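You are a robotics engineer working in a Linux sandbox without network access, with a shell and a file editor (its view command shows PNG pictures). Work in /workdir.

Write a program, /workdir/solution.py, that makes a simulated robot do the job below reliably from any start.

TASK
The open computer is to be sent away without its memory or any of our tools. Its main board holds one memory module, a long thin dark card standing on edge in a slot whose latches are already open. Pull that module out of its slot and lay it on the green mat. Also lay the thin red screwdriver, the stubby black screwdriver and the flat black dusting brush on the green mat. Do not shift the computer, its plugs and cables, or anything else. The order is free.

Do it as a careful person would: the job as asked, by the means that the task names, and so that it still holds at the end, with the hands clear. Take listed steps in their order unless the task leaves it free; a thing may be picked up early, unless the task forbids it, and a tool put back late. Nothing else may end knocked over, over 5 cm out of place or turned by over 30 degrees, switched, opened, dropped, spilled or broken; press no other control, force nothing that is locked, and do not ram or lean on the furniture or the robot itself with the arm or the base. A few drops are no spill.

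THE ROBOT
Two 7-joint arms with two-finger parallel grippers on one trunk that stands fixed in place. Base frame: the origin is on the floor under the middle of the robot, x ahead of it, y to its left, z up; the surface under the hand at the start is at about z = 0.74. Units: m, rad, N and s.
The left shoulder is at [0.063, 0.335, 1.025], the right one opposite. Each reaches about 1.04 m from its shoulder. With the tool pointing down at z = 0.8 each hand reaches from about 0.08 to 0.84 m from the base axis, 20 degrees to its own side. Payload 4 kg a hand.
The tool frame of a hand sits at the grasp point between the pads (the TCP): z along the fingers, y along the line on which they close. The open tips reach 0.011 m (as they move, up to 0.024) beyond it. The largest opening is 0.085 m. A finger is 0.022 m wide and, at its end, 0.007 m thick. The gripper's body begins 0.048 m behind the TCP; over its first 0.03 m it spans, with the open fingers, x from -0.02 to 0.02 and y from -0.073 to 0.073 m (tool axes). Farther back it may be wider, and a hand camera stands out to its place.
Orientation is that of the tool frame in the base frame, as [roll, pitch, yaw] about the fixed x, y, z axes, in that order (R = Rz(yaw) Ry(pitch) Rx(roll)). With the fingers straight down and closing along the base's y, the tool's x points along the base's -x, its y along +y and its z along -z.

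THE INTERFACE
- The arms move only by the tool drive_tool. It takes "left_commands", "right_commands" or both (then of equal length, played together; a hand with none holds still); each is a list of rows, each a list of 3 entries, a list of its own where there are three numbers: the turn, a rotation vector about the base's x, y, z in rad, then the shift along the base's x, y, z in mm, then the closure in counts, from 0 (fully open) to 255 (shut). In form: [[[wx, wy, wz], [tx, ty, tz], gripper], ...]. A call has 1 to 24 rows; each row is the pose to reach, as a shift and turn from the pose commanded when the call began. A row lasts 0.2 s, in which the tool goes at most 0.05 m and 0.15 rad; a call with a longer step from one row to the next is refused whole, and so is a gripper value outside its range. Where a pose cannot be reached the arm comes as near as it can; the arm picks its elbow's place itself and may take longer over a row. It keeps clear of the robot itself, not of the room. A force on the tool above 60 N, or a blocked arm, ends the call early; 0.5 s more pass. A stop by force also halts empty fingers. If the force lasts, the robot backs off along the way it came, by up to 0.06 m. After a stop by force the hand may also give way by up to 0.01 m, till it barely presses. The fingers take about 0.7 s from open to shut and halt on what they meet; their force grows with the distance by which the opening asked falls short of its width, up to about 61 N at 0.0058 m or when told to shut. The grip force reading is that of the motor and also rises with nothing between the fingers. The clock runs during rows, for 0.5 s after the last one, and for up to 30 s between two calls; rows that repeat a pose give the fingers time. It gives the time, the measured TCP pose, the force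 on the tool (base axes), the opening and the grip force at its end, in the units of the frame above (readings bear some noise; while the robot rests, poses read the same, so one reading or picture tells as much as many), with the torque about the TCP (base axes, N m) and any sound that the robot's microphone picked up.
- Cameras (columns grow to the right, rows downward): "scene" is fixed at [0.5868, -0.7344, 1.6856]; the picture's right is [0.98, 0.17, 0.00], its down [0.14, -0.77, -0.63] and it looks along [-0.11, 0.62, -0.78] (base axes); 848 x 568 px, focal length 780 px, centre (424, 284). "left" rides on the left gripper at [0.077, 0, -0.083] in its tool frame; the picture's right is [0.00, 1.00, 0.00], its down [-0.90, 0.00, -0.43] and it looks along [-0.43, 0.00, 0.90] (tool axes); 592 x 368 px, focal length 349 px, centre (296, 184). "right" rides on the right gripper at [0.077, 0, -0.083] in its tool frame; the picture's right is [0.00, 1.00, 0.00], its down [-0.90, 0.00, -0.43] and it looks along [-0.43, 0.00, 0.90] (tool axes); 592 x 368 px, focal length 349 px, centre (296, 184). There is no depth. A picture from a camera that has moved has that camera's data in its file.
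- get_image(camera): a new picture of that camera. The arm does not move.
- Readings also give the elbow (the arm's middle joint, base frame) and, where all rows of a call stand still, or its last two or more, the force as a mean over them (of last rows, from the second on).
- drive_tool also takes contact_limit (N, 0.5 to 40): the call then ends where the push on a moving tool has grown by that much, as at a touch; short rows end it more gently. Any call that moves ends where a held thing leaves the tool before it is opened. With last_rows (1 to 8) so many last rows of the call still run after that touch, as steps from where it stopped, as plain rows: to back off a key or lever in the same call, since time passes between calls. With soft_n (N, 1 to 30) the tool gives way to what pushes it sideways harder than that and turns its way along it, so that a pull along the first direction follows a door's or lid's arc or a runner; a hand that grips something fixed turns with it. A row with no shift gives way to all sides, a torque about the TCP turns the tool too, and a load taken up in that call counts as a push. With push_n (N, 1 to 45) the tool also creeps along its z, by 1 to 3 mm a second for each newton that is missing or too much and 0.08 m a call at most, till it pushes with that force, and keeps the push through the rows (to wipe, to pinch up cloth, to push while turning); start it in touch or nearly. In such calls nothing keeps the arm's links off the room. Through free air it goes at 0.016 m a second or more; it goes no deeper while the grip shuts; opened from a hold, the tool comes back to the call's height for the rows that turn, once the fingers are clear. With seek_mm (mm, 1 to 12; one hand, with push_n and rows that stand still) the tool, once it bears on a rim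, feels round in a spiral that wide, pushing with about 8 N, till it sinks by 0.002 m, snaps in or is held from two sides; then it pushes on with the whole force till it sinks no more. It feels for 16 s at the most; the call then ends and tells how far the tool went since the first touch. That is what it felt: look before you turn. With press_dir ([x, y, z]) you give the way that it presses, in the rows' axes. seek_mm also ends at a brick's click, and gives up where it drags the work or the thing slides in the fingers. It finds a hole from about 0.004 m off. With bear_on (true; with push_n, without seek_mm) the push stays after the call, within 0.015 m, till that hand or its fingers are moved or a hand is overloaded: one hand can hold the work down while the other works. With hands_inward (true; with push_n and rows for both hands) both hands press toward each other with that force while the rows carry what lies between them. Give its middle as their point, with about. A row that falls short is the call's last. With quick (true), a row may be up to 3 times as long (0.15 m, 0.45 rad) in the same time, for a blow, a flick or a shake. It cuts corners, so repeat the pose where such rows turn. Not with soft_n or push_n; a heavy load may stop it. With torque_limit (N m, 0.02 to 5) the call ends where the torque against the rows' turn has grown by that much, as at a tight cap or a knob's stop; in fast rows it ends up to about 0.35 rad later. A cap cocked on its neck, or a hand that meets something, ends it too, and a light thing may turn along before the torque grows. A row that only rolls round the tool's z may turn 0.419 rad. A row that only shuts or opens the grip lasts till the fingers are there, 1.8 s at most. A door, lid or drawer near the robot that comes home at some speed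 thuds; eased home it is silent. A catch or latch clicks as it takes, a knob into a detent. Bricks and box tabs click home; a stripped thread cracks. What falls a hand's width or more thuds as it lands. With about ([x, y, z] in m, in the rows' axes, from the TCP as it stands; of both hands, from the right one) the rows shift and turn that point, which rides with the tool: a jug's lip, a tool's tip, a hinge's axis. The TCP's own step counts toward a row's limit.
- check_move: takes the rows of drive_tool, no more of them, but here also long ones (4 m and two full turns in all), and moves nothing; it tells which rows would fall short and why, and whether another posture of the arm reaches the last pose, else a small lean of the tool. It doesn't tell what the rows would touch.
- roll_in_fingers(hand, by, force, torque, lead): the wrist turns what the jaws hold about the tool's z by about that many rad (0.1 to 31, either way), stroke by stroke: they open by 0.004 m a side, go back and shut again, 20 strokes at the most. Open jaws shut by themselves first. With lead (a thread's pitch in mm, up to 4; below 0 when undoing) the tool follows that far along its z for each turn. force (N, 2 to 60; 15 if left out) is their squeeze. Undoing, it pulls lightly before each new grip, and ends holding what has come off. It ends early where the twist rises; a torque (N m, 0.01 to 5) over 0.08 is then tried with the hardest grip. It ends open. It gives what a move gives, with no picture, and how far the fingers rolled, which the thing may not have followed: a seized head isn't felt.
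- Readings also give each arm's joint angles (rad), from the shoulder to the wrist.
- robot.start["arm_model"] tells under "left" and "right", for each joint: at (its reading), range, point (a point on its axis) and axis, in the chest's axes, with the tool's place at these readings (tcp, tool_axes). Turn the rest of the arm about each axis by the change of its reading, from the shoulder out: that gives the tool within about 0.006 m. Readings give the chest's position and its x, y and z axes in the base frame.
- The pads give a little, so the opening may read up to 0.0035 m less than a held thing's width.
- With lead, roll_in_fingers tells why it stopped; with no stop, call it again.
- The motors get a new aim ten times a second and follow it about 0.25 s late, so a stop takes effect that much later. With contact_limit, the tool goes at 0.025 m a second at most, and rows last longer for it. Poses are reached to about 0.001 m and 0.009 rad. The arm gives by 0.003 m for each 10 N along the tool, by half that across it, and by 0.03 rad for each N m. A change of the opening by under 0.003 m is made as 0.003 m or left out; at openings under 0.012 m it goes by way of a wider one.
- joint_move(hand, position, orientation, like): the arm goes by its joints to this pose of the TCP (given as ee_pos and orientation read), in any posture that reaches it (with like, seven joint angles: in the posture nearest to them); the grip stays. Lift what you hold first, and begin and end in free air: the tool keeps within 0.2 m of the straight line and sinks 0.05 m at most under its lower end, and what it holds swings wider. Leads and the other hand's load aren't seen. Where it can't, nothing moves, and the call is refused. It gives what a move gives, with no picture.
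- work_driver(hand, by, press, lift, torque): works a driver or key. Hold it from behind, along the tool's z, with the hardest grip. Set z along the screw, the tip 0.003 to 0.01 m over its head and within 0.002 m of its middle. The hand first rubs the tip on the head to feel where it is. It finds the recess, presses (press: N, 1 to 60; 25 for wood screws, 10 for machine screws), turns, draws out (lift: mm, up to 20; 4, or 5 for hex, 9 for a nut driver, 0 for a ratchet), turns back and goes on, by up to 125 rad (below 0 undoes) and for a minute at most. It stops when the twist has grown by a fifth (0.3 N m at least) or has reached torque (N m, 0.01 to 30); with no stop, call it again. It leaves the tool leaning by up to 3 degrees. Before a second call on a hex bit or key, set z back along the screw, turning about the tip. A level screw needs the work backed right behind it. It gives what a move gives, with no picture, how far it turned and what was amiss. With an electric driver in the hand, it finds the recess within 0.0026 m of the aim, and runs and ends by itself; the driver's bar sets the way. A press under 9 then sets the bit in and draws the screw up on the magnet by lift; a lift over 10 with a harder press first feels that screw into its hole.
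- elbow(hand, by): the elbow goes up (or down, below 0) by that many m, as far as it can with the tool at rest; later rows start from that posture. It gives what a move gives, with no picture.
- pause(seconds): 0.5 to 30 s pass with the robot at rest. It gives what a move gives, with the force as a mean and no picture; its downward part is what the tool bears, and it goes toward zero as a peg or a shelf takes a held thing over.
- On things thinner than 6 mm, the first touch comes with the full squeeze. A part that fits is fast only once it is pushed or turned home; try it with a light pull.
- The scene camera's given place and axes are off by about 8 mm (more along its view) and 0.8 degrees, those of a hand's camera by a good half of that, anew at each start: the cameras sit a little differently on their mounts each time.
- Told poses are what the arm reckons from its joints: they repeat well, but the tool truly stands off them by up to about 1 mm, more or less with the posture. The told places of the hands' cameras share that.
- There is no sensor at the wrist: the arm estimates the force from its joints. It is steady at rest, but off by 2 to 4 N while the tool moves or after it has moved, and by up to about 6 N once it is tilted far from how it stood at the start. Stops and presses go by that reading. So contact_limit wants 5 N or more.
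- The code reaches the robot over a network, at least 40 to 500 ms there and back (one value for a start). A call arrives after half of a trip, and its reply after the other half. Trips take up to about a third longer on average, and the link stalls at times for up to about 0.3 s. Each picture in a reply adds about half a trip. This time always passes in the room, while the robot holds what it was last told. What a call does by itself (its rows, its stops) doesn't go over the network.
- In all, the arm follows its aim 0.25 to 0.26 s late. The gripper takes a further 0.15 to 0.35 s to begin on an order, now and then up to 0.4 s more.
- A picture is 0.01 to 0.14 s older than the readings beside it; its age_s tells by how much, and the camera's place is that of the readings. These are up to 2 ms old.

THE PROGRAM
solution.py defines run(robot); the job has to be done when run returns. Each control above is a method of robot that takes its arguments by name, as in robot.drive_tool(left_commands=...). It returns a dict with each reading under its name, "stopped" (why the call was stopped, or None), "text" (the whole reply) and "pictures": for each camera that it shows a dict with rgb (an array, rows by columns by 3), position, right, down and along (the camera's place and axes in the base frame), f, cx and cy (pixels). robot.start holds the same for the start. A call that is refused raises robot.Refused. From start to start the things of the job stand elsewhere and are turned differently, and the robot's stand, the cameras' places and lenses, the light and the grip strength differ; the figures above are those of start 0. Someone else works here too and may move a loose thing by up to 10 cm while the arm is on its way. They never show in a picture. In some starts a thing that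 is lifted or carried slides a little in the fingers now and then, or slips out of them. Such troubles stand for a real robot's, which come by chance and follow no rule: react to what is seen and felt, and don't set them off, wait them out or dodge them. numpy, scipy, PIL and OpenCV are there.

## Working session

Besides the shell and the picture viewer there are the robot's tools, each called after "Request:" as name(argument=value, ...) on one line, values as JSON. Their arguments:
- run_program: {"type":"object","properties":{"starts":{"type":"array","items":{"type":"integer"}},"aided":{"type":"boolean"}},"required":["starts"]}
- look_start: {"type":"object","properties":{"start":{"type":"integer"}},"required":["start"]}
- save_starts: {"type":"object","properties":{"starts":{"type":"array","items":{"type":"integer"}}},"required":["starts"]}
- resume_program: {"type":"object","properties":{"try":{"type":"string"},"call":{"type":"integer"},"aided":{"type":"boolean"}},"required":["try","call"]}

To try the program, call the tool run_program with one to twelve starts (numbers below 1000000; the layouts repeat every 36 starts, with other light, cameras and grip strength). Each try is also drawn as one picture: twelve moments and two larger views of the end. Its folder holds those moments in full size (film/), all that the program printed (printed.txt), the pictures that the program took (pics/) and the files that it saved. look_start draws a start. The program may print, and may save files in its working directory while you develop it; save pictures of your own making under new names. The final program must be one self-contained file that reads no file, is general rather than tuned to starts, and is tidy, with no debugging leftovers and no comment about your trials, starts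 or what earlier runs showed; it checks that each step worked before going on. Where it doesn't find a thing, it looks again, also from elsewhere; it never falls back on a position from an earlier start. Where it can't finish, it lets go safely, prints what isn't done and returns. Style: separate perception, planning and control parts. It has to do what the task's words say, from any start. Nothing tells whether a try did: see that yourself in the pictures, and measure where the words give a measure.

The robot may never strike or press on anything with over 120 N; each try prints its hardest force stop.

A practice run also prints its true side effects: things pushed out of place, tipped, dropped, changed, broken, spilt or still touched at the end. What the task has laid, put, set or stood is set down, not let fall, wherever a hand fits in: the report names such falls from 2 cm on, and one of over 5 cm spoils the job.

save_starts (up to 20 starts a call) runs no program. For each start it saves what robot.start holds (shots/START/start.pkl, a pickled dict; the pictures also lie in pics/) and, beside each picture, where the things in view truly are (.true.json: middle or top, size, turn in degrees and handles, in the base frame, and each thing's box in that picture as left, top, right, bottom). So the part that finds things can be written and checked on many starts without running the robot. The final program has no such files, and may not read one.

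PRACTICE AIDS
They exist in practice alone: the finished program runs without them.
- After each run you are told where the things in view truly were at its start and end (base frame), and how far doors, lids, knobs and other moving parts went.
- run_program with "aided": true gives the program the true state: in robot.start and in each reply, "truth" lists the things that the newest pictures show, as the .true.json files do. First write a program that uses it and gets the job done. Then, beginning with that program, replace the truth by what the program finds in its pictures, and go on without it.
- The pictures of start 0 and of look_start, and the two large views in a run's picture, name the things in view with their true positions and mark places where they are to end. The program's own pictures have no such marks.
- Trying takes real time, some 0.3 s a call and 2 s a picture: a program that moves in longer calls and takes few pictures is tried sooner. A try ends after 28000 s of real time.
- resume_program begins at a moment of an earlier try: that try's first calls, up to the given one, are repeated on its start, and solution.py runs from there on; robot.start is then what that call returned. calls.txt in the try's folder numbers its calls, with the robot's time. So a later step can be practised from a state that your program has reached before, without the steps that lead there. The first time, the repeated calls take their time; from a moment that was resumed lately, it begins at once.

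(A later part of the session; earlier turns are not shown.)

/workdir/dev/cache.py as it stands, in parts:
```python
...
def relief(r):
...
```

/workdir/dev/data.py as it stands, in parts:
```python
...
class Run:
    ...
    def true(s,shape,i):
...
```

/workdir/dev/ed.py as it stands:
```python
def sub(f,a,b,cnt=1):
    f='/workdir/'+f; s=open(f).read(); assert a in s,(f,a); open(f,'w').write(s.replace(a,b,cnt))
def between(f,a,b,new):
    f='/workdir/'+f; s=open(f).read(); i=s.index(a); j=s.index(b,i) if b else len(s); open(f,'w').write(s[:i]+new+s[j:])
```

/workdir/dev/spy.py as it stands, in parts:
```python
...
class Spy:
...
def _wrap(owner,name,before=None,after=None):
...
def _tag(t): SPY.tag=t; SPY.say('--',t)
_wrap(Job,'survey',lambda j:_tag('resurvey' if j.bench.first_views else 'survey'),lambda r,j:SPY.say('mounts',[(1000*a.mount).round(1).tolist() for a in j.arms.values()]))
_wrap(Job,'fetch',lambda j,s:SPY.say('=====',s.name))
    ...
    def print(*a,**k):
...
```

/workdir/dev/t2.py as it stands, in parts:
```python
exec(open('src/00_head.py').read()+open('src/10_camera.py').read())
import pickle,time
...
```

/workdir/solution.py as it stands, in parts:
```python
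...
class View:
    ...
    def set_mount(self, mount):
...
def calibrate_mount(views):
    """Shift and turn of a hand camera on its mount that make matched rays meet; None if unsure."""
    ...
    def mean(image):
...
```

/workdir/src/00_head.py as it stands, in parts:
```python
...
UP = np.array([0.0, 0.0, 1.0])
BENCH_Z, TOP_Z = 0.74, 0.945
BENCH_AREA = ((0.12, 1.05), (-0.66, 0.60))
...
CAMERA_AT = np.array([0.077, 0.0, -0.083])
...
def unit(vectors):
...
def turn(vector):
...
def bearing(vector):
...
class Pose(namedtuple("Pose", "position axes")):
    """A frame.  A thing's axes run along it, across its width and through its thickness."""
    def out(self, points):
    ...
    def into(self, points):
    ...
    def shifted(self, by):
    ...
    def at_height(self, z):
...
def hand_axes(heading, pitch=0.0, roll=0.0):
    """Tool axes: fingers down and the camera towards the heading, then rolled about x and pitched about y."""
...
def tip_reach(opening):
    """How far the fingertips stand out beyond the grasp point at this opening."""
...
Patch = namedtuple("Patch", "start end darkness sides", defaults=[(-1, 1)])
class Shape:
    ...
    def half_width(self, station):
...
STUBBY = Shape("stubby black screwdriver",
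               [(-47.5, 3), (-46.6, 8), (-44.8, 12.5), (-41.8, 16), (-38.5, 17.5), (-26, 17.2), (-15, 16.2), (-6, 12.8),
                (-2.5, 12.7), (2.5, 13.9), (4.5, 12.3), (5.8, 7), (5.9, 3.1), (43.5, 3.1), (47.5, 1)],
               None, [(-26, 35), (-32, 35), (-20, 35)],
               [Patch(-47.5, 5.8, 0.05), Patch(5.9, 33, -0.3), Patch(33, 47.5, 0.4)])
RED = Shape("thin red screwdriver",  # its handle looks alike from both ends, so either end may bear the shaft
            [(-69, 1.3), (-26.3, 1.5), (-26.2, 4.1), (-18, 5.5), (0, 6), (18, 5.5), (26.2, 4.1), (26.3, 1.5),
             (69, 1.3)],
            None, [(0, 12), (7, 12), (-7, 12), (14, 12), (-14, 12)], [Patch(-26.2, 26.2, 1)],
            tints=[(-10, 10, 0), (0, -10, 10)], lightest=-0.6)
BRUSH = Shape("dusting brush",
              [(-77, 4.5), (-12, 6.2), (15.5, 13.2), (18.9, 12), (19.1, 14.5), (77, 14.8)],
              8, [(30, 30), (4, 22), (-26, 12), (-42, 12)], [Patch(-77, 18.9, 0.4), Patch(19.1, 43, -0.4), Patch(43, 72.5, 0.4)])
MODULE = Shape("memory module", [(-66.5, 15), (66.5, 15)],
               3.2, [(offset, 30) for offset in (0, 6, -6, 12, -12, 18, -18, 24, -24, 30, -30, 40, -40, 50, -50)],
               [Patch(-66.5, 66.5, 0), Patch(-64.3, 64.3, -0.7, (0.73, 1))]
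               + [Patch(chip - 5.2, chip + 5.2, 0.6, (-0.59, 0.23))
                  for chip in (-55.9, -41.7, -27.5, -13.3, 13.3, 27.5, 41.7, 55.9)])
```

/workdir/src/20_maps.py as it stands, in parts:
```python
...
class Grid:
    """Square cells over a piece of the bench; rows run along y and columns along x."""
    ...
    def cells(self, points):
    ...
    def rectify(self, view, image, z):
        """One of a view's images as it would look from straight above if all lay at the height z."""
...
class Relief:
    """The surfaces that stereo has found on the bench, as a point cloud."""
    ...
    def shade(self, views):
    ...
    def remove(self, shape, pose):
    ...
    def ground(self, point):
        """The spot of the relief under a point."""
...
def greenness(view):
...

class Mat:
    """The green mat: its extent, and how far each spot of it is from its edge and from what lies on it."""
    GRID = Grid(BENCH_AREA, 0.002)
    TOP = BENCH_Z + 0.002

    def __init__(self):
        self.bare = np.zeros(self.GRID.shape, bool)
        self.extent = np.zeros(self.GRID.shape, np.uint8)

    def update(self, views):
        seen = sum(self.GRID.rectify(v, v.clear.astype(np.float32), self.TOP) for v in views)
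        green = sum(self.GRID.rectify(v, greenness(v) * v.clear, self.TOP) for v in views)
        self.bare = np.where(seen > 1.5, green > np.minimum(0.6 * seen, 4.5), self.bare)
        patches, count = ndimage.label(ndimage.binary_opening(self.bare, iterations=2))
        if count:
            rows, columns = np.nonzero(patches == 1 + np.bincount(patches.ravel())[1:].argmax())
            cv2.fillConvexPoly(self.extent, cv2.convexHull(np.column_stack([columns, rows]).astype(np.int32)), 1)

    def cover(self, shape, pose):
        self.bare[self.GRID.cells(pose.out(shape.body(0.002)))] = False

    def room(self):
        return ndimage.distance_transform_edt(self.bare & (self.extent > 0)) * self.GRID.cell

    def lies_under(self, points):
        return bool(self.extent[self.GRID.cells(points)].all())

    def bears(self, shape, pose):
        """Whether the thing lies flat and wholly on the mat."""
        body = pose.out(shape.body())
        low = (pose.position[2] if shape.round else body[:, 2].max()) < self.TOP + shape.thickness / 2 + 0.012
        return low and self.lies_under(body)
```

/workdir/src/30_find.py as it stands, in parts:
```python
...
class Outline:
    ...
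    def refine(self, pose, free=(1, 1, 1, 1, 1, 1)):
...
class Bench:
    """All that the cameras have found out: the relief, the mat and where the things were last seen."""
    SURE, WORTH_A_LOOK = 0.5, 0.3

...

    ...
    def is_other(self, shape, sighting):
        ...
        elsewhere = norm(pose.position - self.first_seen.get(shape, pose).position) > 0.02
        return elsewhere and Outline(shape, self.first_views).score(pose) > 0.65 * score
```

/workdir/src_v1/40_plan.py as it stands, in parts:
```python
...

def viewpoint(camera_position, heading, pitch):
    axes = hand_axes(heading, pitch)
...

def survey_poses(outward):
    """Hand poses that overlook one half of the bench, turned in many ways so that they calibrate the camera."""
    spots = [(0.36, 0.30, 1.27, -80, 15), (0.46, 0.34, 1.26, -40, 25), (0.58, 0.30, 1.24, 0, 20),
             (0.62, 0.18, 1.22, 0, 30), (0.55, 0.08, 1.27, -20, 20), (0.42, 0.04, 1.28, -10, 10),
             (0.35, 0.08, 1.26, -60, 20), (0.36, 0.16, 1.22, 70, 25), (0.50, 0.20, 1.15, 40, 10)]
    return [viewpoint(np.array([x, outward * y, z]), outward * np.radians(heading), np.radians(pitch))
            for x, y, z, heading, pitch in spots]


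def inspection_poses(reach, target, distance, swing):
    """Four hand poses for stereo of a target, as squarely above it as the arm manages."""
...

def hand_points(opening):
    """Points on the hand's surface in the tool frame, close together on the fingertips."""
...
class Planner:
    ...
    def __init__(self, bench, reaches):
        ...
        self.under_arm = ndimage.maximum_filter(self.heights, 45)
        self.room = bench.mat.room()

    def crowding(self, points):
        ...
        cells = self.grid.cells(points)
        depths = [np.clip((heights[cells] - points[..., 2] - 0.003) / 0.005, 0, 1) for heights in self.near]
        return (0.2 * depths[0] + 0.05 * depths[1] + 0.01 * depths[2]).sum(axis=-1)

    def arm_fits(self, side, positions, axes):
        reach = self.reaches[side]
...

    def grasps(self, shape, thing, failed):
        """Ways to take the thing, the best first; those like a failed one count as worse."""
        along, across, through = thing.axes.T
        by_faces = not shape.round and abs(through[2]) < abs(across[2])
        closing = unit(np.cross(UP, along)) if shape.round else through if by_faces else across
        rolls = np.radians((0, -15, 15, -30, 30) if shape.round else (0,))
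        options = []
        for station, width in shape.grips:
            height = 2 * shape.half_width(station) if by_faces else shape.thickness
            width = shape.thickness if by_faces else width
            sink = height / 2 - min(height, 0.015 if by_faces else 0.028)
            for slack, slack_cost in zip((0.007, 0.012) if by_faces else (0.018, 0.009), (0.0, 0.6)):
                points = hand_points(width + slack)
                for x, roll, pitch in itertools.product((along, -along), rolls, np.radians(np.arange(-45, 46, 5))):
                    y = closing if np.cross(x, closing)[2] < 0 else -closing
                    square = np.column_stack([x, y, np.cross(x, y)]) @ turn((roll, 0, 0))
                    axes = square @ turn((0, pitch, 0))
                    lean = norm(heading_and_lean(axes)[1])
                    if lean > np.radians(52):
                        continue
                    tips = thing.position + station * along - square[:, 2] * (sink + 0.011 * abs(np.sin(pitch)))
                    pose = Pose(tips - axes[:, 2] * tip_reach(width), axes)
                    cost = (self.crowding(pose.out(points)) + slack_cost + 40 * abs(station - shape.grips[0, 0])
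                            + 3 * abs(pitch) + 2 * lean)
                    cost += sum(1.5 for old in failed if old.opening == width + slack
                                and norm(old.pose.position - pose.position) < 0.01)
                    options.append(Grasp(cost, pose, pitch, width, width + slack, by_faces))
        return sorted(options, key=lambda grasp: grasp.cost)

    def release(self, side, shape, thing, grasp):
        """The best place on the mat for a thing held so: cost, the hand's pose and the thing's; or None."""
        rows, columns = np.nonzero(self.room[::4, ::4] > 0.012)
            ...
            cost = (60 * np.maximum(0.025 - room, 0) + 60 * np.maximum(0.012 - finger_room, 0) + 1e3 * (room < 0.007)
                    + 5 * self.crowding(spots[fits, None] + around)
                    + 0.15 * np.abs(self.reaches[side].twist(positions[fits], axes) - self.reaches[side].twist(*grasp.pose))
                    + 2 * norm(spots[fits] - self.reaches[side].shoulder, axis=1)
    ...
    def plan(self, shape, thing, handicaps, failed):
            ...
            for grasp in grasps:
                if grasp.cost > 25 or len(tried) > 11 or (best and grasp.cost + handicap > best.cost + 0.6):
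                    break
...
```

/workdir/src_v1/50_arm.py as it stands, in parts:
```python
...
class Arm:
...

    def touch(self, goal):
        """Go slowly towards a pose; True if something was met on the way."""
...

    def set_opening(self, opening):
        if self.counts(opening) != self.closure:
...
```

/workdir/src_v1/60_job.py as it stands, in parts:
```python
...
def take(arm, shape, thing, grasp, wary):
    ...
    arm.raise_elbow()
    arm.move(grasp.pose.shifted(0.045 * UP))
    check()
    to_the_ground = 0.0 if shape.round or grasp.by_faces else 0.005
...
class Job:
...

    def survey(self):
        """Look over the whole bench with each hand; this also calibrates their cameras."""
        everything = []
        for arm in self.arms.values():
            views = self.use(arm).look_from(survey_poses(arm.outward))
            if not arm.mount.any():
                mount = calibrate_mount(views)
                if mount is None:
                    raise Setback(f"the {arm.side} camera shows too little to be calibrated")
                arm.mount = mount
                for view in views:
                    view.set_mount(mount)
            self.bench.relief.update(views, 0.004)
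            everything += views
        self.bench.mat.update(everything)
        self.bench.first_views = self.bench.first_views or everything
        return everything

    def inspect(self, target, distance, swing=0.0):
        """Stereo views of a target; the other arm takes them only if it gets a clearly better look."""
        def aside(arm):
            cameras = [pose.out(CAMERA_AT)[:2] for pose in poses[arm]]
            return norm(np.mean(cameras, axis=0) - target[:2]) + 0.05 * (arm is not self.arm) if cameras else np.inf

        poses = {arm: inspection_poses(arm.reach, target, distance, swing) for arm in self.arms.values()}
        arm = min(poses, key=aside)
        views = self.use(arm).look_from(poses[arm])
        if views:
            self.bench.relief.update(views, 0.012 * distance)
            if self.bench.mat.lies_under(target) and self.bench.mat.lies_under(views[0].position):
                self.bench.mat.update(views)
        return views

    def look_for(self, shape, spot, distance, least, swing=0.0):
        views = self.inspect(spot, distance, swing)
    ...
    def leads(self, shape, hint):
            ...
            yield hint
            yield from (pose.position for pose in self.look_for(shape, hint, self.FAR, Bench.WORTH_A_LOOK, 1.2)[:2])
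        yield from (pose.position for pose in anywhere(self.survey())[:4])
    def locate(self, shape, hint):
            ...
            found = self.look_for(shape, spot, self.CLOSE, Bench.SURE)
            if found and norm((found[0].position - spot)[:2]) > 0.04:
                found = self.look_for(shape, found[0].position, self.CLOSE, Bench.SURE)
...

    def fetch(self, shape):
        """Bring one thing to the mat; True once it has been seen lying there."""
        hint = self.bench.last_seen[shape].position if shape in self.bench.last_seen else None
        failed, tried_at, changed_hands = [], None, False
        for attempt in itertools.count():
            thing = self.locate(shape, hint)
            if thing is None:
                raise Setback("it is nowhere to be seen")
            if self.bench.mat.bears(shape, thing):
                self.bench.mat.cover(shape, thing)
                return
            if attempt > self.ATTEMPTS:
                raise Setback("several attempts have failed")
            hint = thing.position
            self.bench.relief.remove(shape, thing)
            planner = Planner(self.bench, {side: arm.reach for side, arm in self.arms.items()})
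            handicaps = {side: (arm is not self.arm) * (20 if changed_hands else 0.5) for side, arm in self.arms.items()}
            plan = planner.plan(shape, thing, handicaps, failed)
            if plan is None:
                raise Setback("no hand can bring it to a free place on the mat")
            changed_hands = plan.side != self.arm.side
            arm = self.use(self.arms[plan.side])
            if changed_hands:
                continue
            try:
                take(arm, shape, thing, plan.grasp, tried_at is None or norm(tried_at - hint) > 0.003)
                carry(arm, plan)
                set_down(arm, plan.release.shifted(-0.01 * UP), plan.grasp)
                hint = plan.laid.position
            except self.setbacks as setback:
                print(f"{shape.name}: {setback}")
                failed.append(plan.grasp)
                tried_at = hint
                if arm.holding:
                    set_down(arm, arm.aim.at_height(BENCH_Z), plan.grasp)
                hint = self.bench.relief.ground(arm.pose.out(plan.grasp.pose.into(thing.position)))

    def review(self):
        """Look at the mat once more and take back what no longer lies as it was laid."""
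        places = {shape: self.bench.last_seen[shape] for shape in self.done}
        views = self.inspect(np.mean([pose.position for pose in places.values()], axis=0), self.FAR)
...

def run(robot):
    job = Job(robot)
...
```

```bash
cd /workdir/dev; python - <<'E'
from ed import *
f='src/00_head.py'
sub(f,"""Patch(chip - 5.2, chip + 5.2, 0.6, (-0.59, 0.23))
""","""Patch(chip - 5.2, chip + 5.2, 0.6 * (chip < 0), (-0.59, 0.23))  # a white label may cover four chips
""")
f='src/30_find.py'
sub(f,"SURE, WORTH_A_LOOK = 0.5, 0.3","SURE, WORTH_A_LOOK = 0.45, 0.3")
sub(f,"> 0.65 * score","> 0.6 * score")
f='src/20_maps.py'
between(f,'class Mat',None,'''class Mat:
    """The green mat: its extent, its bare spots, and the largest free circle that it had at first."""
    GRID = Grid(BENCH_AREA, 0.002)
    TOP = BENCH_Z + 0.002

    def __init__(self):
        self.bare = np.zeros(self.GRID.shape, bool)
        self.extent = np.zeros(self.GRID.shape, np.uint8)
        self.middle, self.radius = np.zeros(3), 0.0

    def update(self, views):
        masks = [(view.clear * (view.hidden_below < self.TOP)).astype(np.float32) for view in views]
        seen = sum(self.GRID.rectify(view, mask, self.TOP) for view, mask in zip(views, masks))
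        green = sum(self.GRID.rectify(view, greenness(view) * mask, self.TOP) for view, mask in zip(views, masks))
        self.bare = np.where(seen > 1.5, green > 0.6 * seen, self.bare)
        patches, count = ndimage.label(ndimage.binary_opening(self.bare, iterations=2))
        if count:
            rows, columns = np.nonzero(patches == 1 + np.bincount(patches.ravel())[1:].argmax())
            cv2.fillConvexPoly(self.extent, cv2.convexHull(np.column_stack([columns, rows]).astype(np.int32)), 1)
        room = self.room()
        if room.max() > self.radius:
            self.middle = self.GRID.points(*np.nonzero(room > 0.9 * room.max()), self.TOP).mean(axis=0)
            self.radius = room.max()

    def cover(self, shape, pose):
        self.bare[self.GRID.cells(pose.out(shape.body(0.002)))] = False

    def room(self):
        """How far each spot is from the mat's edge and from what lies on it."""
        return ndimage.distance_transform_edt(self.bare & (self.extent > 0)) * self.GRID.cell

    def off_centre(self, points):
        """How far points lie outside the square round the free circle."""
        return np.maximum(np.abs(points - self.middle)[..., :2].max(axis=-1) - self.radius, 0)

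    def lies_under(self, points):
        return bool(self.extent[self.GRID.cells(points)].all())

    def bears(self, shape, pose):
        """Whether the thing lies flat and wholly on the mat."""
        body = pose.out(shape.body())
        top = pose.position[2] + shape.thickness / 2 if shape.round else body[:, 2].max()
        return top < self.TOP + shape.thickness + 0.008 and self.lies_under(body)


''')
f='src/40_plan.py'
between(f,"    spots = [(0.36, 0.30","    return [viewpoint","""    spots = [(0.36, 0.30, 1.27, -80, 15), (0.46, 0.34, 1.26, -40, 25), (0.58, 0.30, 1.24, 0, 20),
             (0.64, 0.33, 1.24, -10, 38), (0.62, 0.18, 1.22, 0, 30), (0.62, 0.08, 1.23, -5, 40),
             (0.55, 0.08, 1.27, -20, 20), (0.42, 0.04, 1.28, -10, 10), (0.35, 0.08, 1.26, -60, 20),
             (0.36, 0.16, 1.22, 70, 25), (0.50, 0.20, 1.15, 40, 10)]
""")
between(f,"def viewpoint","def survey_poses","""def viewpoint(camera_position, axes):
    return Pose(camera_position - axes @ CAMERA_AT, axes)


""")
sub(f,"outward * np.radians(heading), np.radians(pitch))","hand_axes(outward * np.radians(heading), np.radians(pitch)))")
between(f,"def inspection_poses","def hand_points",'''def inspection(reach, heights, target, distance, swing):
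    """A cost and four hand poses for stereo of a target, as squarely above it as the arm and the relief allow."""
    heading = bearing(target - reach.shoulder) + swing
    height = max(distance, HOVER_Z + 0.095 - target[2])
    square = 0.12 * height * np.array([(-1, -1, 0), (1, -1, 0), (1, 1, 0), (-1, 1, 0)])
    middles = np.array(list(itertools.product(np.arange(-0.4, 0.3, 0.02), np.arange(-0.3, 0.31, 0.02), [height])))
    sights = middles[:, None] + square
    rays = target + sights[:, :, None] * np.arange(0.045, 0.2, 0.005)[:, None] / height
    blocked = (ndimage.maximum_filter(heights, 9)[Relief.GRID.cells(rays)] > rays[..., 2]).any(axis=2)
    costs = norm(middles[:, :2], axis=1) + 0.07 * blocked.sum(axis=1)
    for k, pitch in itertools.product(np.argsort(costs), np.radians((20, 28))):
        lean = unit(np.cross(UP, middles[k])) * np.arctan2(norm(middles[k, :2]), height)
        positions, axes = viewpoint(target + sights[k], turn(lean) @ hand_axes(heading, pitch))
        if target[0] + middles[k, 0] < FARTHEST_VIEW and reach.allows(positions, axes).all():
            return costs[k], [Pose(position, axes) for position in positions]
    return np.inf, []


''')
sub(f,"""        self.room = bench.mat.room()
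""","""        self.mat, self.room = bench.mat, bench.mat.room()
""")
between(f,"        depths = [np.clip","    def arm_fits","""        depths = [heights[cells] - points[..., 2] for heights in self.near]
        inside, touching, beside = (np.clip((depth - 0.003) / 0.005, 0, 1) for depth in depths)
        return (0.2 * inside + 0.05 * touching + 0.01 * beside + 0.5 * (depths[0] > 0.03)).sum(axis=-1)

""")
between(f,"    def grasps","    def release",'''    def grasps(self, shape, thing, failed):
        """Ways to take the thing, the best first; those like a failed one count as worse."""
        along, across, through = thing.axes.T
        by_faces = not shape.round and abs(through[2]) < abs(across[2])
        closing = unit(np.cross(UP, along)) if shape.round else through if by_faces else across
        rolls = np.radians((0, -15, 15, -30, 30) if shape.round or abs(closing[2]) > 0.15 else (0,))
        slacks = ((0.007, 0.0), (0.013, 0.6)) if by_faces else ((0.018, 0.0), (0.009, 0.6))
        options = []
        for (station, width), (slack, slack_cost) in itertools.product(shape.grips, slacks):
            height = 2 * shape.half_width(station) if by_faces else shape.thickness
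            width = shape.thickness if by_faces else width
            points = hand_points(width + slack)
            for x, roll, pitch in itertools.product((along, -along), rolls, np.radians(np.arange(-45, 46, 5))):
                y = closing if np.cross(x, closing)[2] < 0 else -closing
                square = np.column_stack([x, y, np.cross(x, y)]) @ turn((roll, 0, 0))
                axes = square @ turn((0, pitch, 0))
                lean = np.arccos(min(-axes[2, 2], 1))
                if lean > np.radians(52):
                    continue
                beyond = (min(height, 0.015 if by_faces else 0.028) - height / 2 - 0.011 * abs(np.sin(pitch))
                          + (0 if shape.round else width / 2 * abs(np.sin(roll))))
                tips = thing.position + station * along + beyond * square[:, 2]
                pose = Pose(tips - axes[:, 2] * tip_reach(width), axes)
                cost = (self.crowding(pose.out(points)) + slack_cost + 40 * abs(station - shape.grips[0, 0])
                        + 3 * abs(pitch) + 2 * lean + (0 if shape.round else 3 * abs(roll)))
                cost += sum(1.5 for old in failed if old.opening == width + slack
                            and norm(old.pose.position - pose.position) < 0.01)
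                options.append(Grasp(cost, pose, pitch, width, width + slack, by_faces))
        return sorted(options, key=lambda grasp: grasp.cost)

''')
sub(f,"""                    + 5 * self.crowding(spots[fits, None] + around)
""","""                    + 40 * self.mat.off_centre(spots[fits, None] + footprint[:len(held)]).max(axis=1)
                    + 5 * self.crowding(spots[fits, None] + around)
""")
sub(f,"grasp.cost > 25","grasp.cost > 40")
f='src/50_arm.py'
between(f,"    def touch","    def set_opening",'''    def touch(self, goal, force=6):
        """Go slowly towards a pose; True if something was met on the way."""
        return self.drive(self.way([goal], 0.004), contact_limit=force) is not None

''')
f='src/60_job.py'
sub(f,"""    arm.move(grasp.pose.shifted(0.045 * UP))
""","""    if arm.touch(grasp.pose.shifted(0.045 * UP), force=10):
        raise Setback("the hand met something on its way down")
""")
between(f,"    def survey","    def look_for",'''    def survey(self):
        """Look over the whole bench with each hand; this also calibrates their cameras."""
        everything = []
        for arm in self.arms.values():
            views = self.use(arm).look_from(survey_poses(arm.outward))
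            if not arm.mount.any():
                mount = calibrate_mount(views)
                if mount is None:
                    raise Setback(f"the {arm.side} camera shows too little to be calibrated")
                arm.mount = mount
                for view in views:
                    view.set_mount(mount)
            everything += views
        self.bench.relief.update(everything, 0.004)
        self.bench.mat.update(everything)
        self.bench.first_views = self.bench.first_views or everything
        return everything

    def inspect(self, target, distance, swing=0.0):
        """Stereo views of a target; the other arm takes them only if it gets a clearly better look."""
        heights = self.bench.relief.heights()
        options = {arm: inspection(arm.reach, heights, target, distance, swing) for arm in self.arms.values()}
        arm = min(options, key=lambda arm: options[arm][0] + 0.05 * (arm is not self.arm))
        views = self.use(arm).look_from(options[arm][1])
        if views:
            self.bench.relief.update(views, 0.012 * distance)
            if self.bench.mat.lies_under(target) and self.bench.mat.lies_under(views[0].position):
                self.bench.mat.update(views)
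        return views

''')
sub(f,"Bench.WORTH_A_LOOK, 1.2)[:2])","Bench.WORTH_A_LOOK, 0.8)[:2])")
sub(f,"norm((found[0].position - spot)[:2]) > 0.04","norm(found[0].position - spot) > 0.03")
between(f,"    def fetch","def run(",'''    def fetch(self, shape):
        """Bring one thing to the mat, again if need be, till it is seen lying well there."""
        mat = self.bench.mat
        hint = self.bench.last_seen[shape].position if shape in self.bench.last_seen else None
        failed, tried_at, laid, changed_hands = [], None, False, False
        for attempt in itertools.count():
            thing = self.locate(shape, hint)
            if thing is None:
                raise Setback("it is nowhere to be seen")
            if mat.bears(shape, thing) and (laid or not mat.off_centre(thing.position)):
                break
            hint = thing.position
            self.bench.relief.remove(shape, thing)
            planner = Planner(self.bench, {side: arm.reach for side, arm in self.arms.items()})
            handicaps = {side: (arm is not self.arm) * (5 if changed_hands else 0.5) for side, arm in self.arms.items()}
            plan = planner.plan(shape, thing, handicaps, failed) if attempt < self.ATTEMPTS else None
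            if plan is None:
                if mat.bears(shape, thing):
                    break
                raise Setback("no way to bring it to the mat has been found")
            changed_hands = plan.side != self.arm.side
            arm = self.use(self.arms[plan.side])
            if changed_hands:
                continue
            try:
                take(arm, shape, thing, plan.grasp, tried_at is None or norm(tried_at - hint) > 0.003)
                carry(arm, plan)
                set_down(arm, plan.release.shifted(-0.01 * UP), plan.grasp)
                hint, laid = plan.laid.position, True
            except self.setbacks as setback:
                print(f"{shape.name}: {setback}")
                failed.append(plan.grasp)
                tried_at, laid = hint, False
                if arm.holding:
                    set_down(arm, arm.aim.at_height(BENCH_Z), plan.grasp)
                hint = self.bench.relief.ground(arm.pose.out(plan.grasp.pose.into(thing.position)))
        mat.cover(shape, thing)

    def review(self):
        """Look at the mat once more and take back what no longer lies as it was laid."""
        places = {shape: self.bench.last_seen[shape] for shape in self.done}
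        views = self.inspect(np.mean([pose.position for pose in places.values()], axis=0), self.FAR)
        self.done = {shape for shape, pose in places.items()
                     if views and Outline(shape, views).refine(pose).score > Bench.SURE}

    def work(self):
        for arm in self.arms.values():
            arm.unfold()
        for rounds_left in reversed(range(self.ROUNDS)):
            due = [shape for shape in self.THINGS if shape not in self.done]
            for shape in due:
                try:
                    self.fetch(shape)
                    self.done.add(shape)
                except self.setbacks as setback:
                    print(f"{shape.name}: {setback}")
            if rounds_left and self.done.intersection(due):
                self.review()
        self.use(None)


''')
sub('dev/spy.py',"""sl {np.degrees(np.arcsin(p.axes[2,0])):.0f}\"""","""sl {np.degrees(np.arcsin(p.axes[2,0])):.0f} r {np.degrees(np.arcsin(p.axes[2,1]*0.99999)):.0f}\"""")
sub('dev/spy.py',"for a in j.arms.values()]))","for a in j.arms.values()],'mat',j.bench.mat.middle.round(3),round(j.bench.mat.radius,3)))")
E
cat > slip.py <<'E'

# ---- development experiment: open the fingers once during each thing's first carry
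_carry=carry; _dropped=set(); _shape=[None]; Job.ROUNDS=1; Job.ATTEMPTS=7
_wrap(Job,'fetch',lambda j,s:_shape.__setitem__(0,s))
def carry(a,plan):
    s=_shape[0]; robot=a.robot
    if s in _dropped or s not in DROP: return _carry(a,plan)
    _dropped.add(s); rng=np.random.default_rng(int(robot.start['pictures']['scene']['rgb'].sum())+len(_dropped))
    u=rng.random(); early,mid={MODULE:(0.3,0.6),RED:(0.2,0.5),STUBBY:(0.1,0.3),BRUSH:(0.05,0.15)}[s]
    a.move(a.aim.shifted(rng.uniform(0.025,0.04)*UP),step=0.003)
    if u>early: a.move(a.aim.at_height(plan.carry_z if u>mid else rng.uniform(a.aim.position[2],plan.carry_z)),step=0.02)
    if u>mid:
        w=a.way([plan.release.at_height(plan.carry_z)],0.025); n=1+int(len(w)*rng.uniform(0,0.9)); w=w[:n+3]; c=a.closure; a.closure=a.counts(a.opening+0.012)
        rows=[[Rotation.from_matrix(p.axes@a.aim.axes.T).as_rotvec().tolist(),(1000*(p.position-a.aim.position)).tolist(),c if i<n-1 else a.closure] for i,p in enumerate(w)][:24]
        a.reading=robot.drive_tool(**{a.side+'_commands':rows}); a.aim=a.pose; a.drive([a.aim]*2)
    else: a.set_opening(a.opening+0.012)
    a.set_opening(0)
    raise Setback('TEST DROP')
E
cd ..; cat src/*.py dev/spy.py > solution.py; echo "DROP=(BRUSH,STUBBY,RED,MODULE)" >> solution.py; cat dev/slip.py >> solution.py; python -c "import solution"
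cd dev; cat > t3.py <<'E'
from cache import *
r=Run('008_start50'); B=Bench(); B.relief=relief(r); V=r.views('survey'); B.relief.shade(V); B.mat.update(V); print(B.mat.middle,B.mat.radius,r.truths[17]['green antistatic mat'])
RE={'left':Reach(np.array([0.063,0.335,1.025])),'right':Reach(np.array([0.063,-0.335,1.025]))}
st=pickle.load(open(glob.glob('/workdir/shots/*/start.pkl')[0],'rb')); RE={s:Reach(np.array(st['arm_model'][s]['point'][1])+st['chest position']) for s in RE}
H=B.relief.heights()
for tg in ([0.581,0.041,0.758],[0.425,0.032,0.745],[0.464,-0.164,0.773],[0.395,-0.16,0.807],[0.66,0.27,0.745],[0.37,0,0.91]):
  for d,sw in((0.21,0),(0.38,0.8)):
    for s in RE: t=time.time(); c,P=inspection(RE[s],H,np.array(tg),d,sw); print(tg,d,s,round(c,2),np.mean([p.out(CAMERA_AT) for p in P],0)-tg,round(time.time()-t,1))
for s in KEY:
    th=r.true(s,17)
    if s is RED: th=th.shifted(-0.0213*th.axes[:,0])
    B.relief.remove(s,th); t=time.time(); p=Planner(B,RE).plan(s,th,{'left':0,'right':0},[]); print(s.name,p.side,p.cost,p.grasp.cost,p.laid.position,time.time()-t); B.mat.cover(s,p.laid)
E
python t3.py
```

```text
[0.6769 0.2805 0.742 ] 0.124 {'name': 'green antistatic mat', 'top': [0.66, 0.27, 0.742], 'size': [0.26, 0.24], 'yaw': 0.0}
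[0.581, 0.041, 0.758] 0.21 left 0.04 [0.    0.04  0.327] 0.0
[0.581, 0.041, 0.758] 0.21 right 0.04 [0.    0.04  0.327] 0.0
[0.581, 0.041, 0.758] 0.38 left 0.06 [0.   0.06 0.38] 0.0
[0.581, 0.041, 0.758] 0.38 right 0.06 [0.   0.06 0.38] 0.0
[0.425, 0.032, 0.745] 0.21 left 0.16 [0.02 0.16 0.34] 0.0
[0.425, 0.032, 0.745] 0.21 right 0.16 [0.   0.16 0.34] 0.0
[0.425, 0.032, 0.745] 0.38 left 0.18 [0.   0.18 0.38] 0.0
[0.425, 0.032, 0.745] 0.38 right 0.18 [-0.08  0.16  0.38] 0.0
[0.464, -0.164, 0.773] 0.21 left 0.0 [0.    0.    0.312] 0.0
[0.464, -0.164, 0.773] 0.21 right 0.0 [0.    0.    0.312] 0.0
[0.464, -0.164, 0.773] 0.38 left 0.0 [0.   0.   0.38] 0.0
[0.464, -0.164, 0.773] 0.38 right 0.0 [0.   0.   0.38] 0.0
[0.395, -0.16, 0.807] 0.21 left 0.0 [0.    0.    0.278] 0.0
[0.395, -0.16, 0.807] 0.21 right 0.0 [0.    0.    0.278] 0.0
[0.395, -0.16, 0.807] 0.38 left 0.0 [0.   0.   0.38] 0.0
[0.395, -0.16, 0.807] 0.38 right 0.0 [0.   0.   0.38] 0.0
[0.66, 0.27, 0.745] 0.21 left 0.0 [0.   0.   0.34] 0.0
[0.66, 0.27, 0.745] 0.21 right 0.03 [-0.02 -0.02  0.34] 0.0
[0.66, 0.27, 0.745] 0.38 left 0.0 [0.   0.   0.38] 0.0
[0.66, 0.27, 0.745] 0.38 right 0.09 [-0.08 -0.04  0.38] 0.0
[0.37, 0, 0.91] 0.21 left 0.0 [0.   0.   0.21] 0.0
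[0.37, 0, 0.91] 0.21 right 0.0 [0.   0.   0.21] 0.0
[0.37, 0, 0.91] 0.38 left 0.02 [0.02 0.   0.38] 0.0
[0.37, 0, 0.91] 0.38 right 0.0 [0.   0.   0.38] 0.0
stubby black screwdriver left 0.03445952725891588 0.6128871884380396 [0.608  0.348  0.7595] 1.4314768314361572
thin red screwdriver left 0.24493775507666016 0.7143935412154131 [0.728 0.324 0.748] 1.3527884483337402
dusting brush right 1.8258576879772672 1.323568854786944 [0.648 0.236 0.746] 2.0581533908843994
memory module left 8.663660952420834 7.467671477810942 [0.632  0.284  0.7436] 9.518049240112305
```

```bash
cd /workdir/dev; python - <<'E'
from ed import *
sub('src/20_maps.py','''"""How far points lie outside the square round the free circle."""''','''"""How far points lie outside the free middle part of the mat."""''')
sub('src/20_maps.py',"max(axis=-1) - self.radius, 0)","max(axis=-1) - 0.9 * self.radius, 0)")
E
cat > mk <<'E'
#!/bin/bash
cd /workdir
case $1 in
 final) cat src/*.py > solution.py;;
 spy) cat src/*.py dev/spy.py > solution.py;;
 *) cat src/*.py dev/spy.py > solution.py; echo "DROP=($1,)" >> solution.py; cat dev/slip.py >> solution.py;;
esac
python -c "import solution"
E
chmod +x mk; ./mk BRUSH,STUBBY,RED,MODULE
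```

```text
(no output)
```

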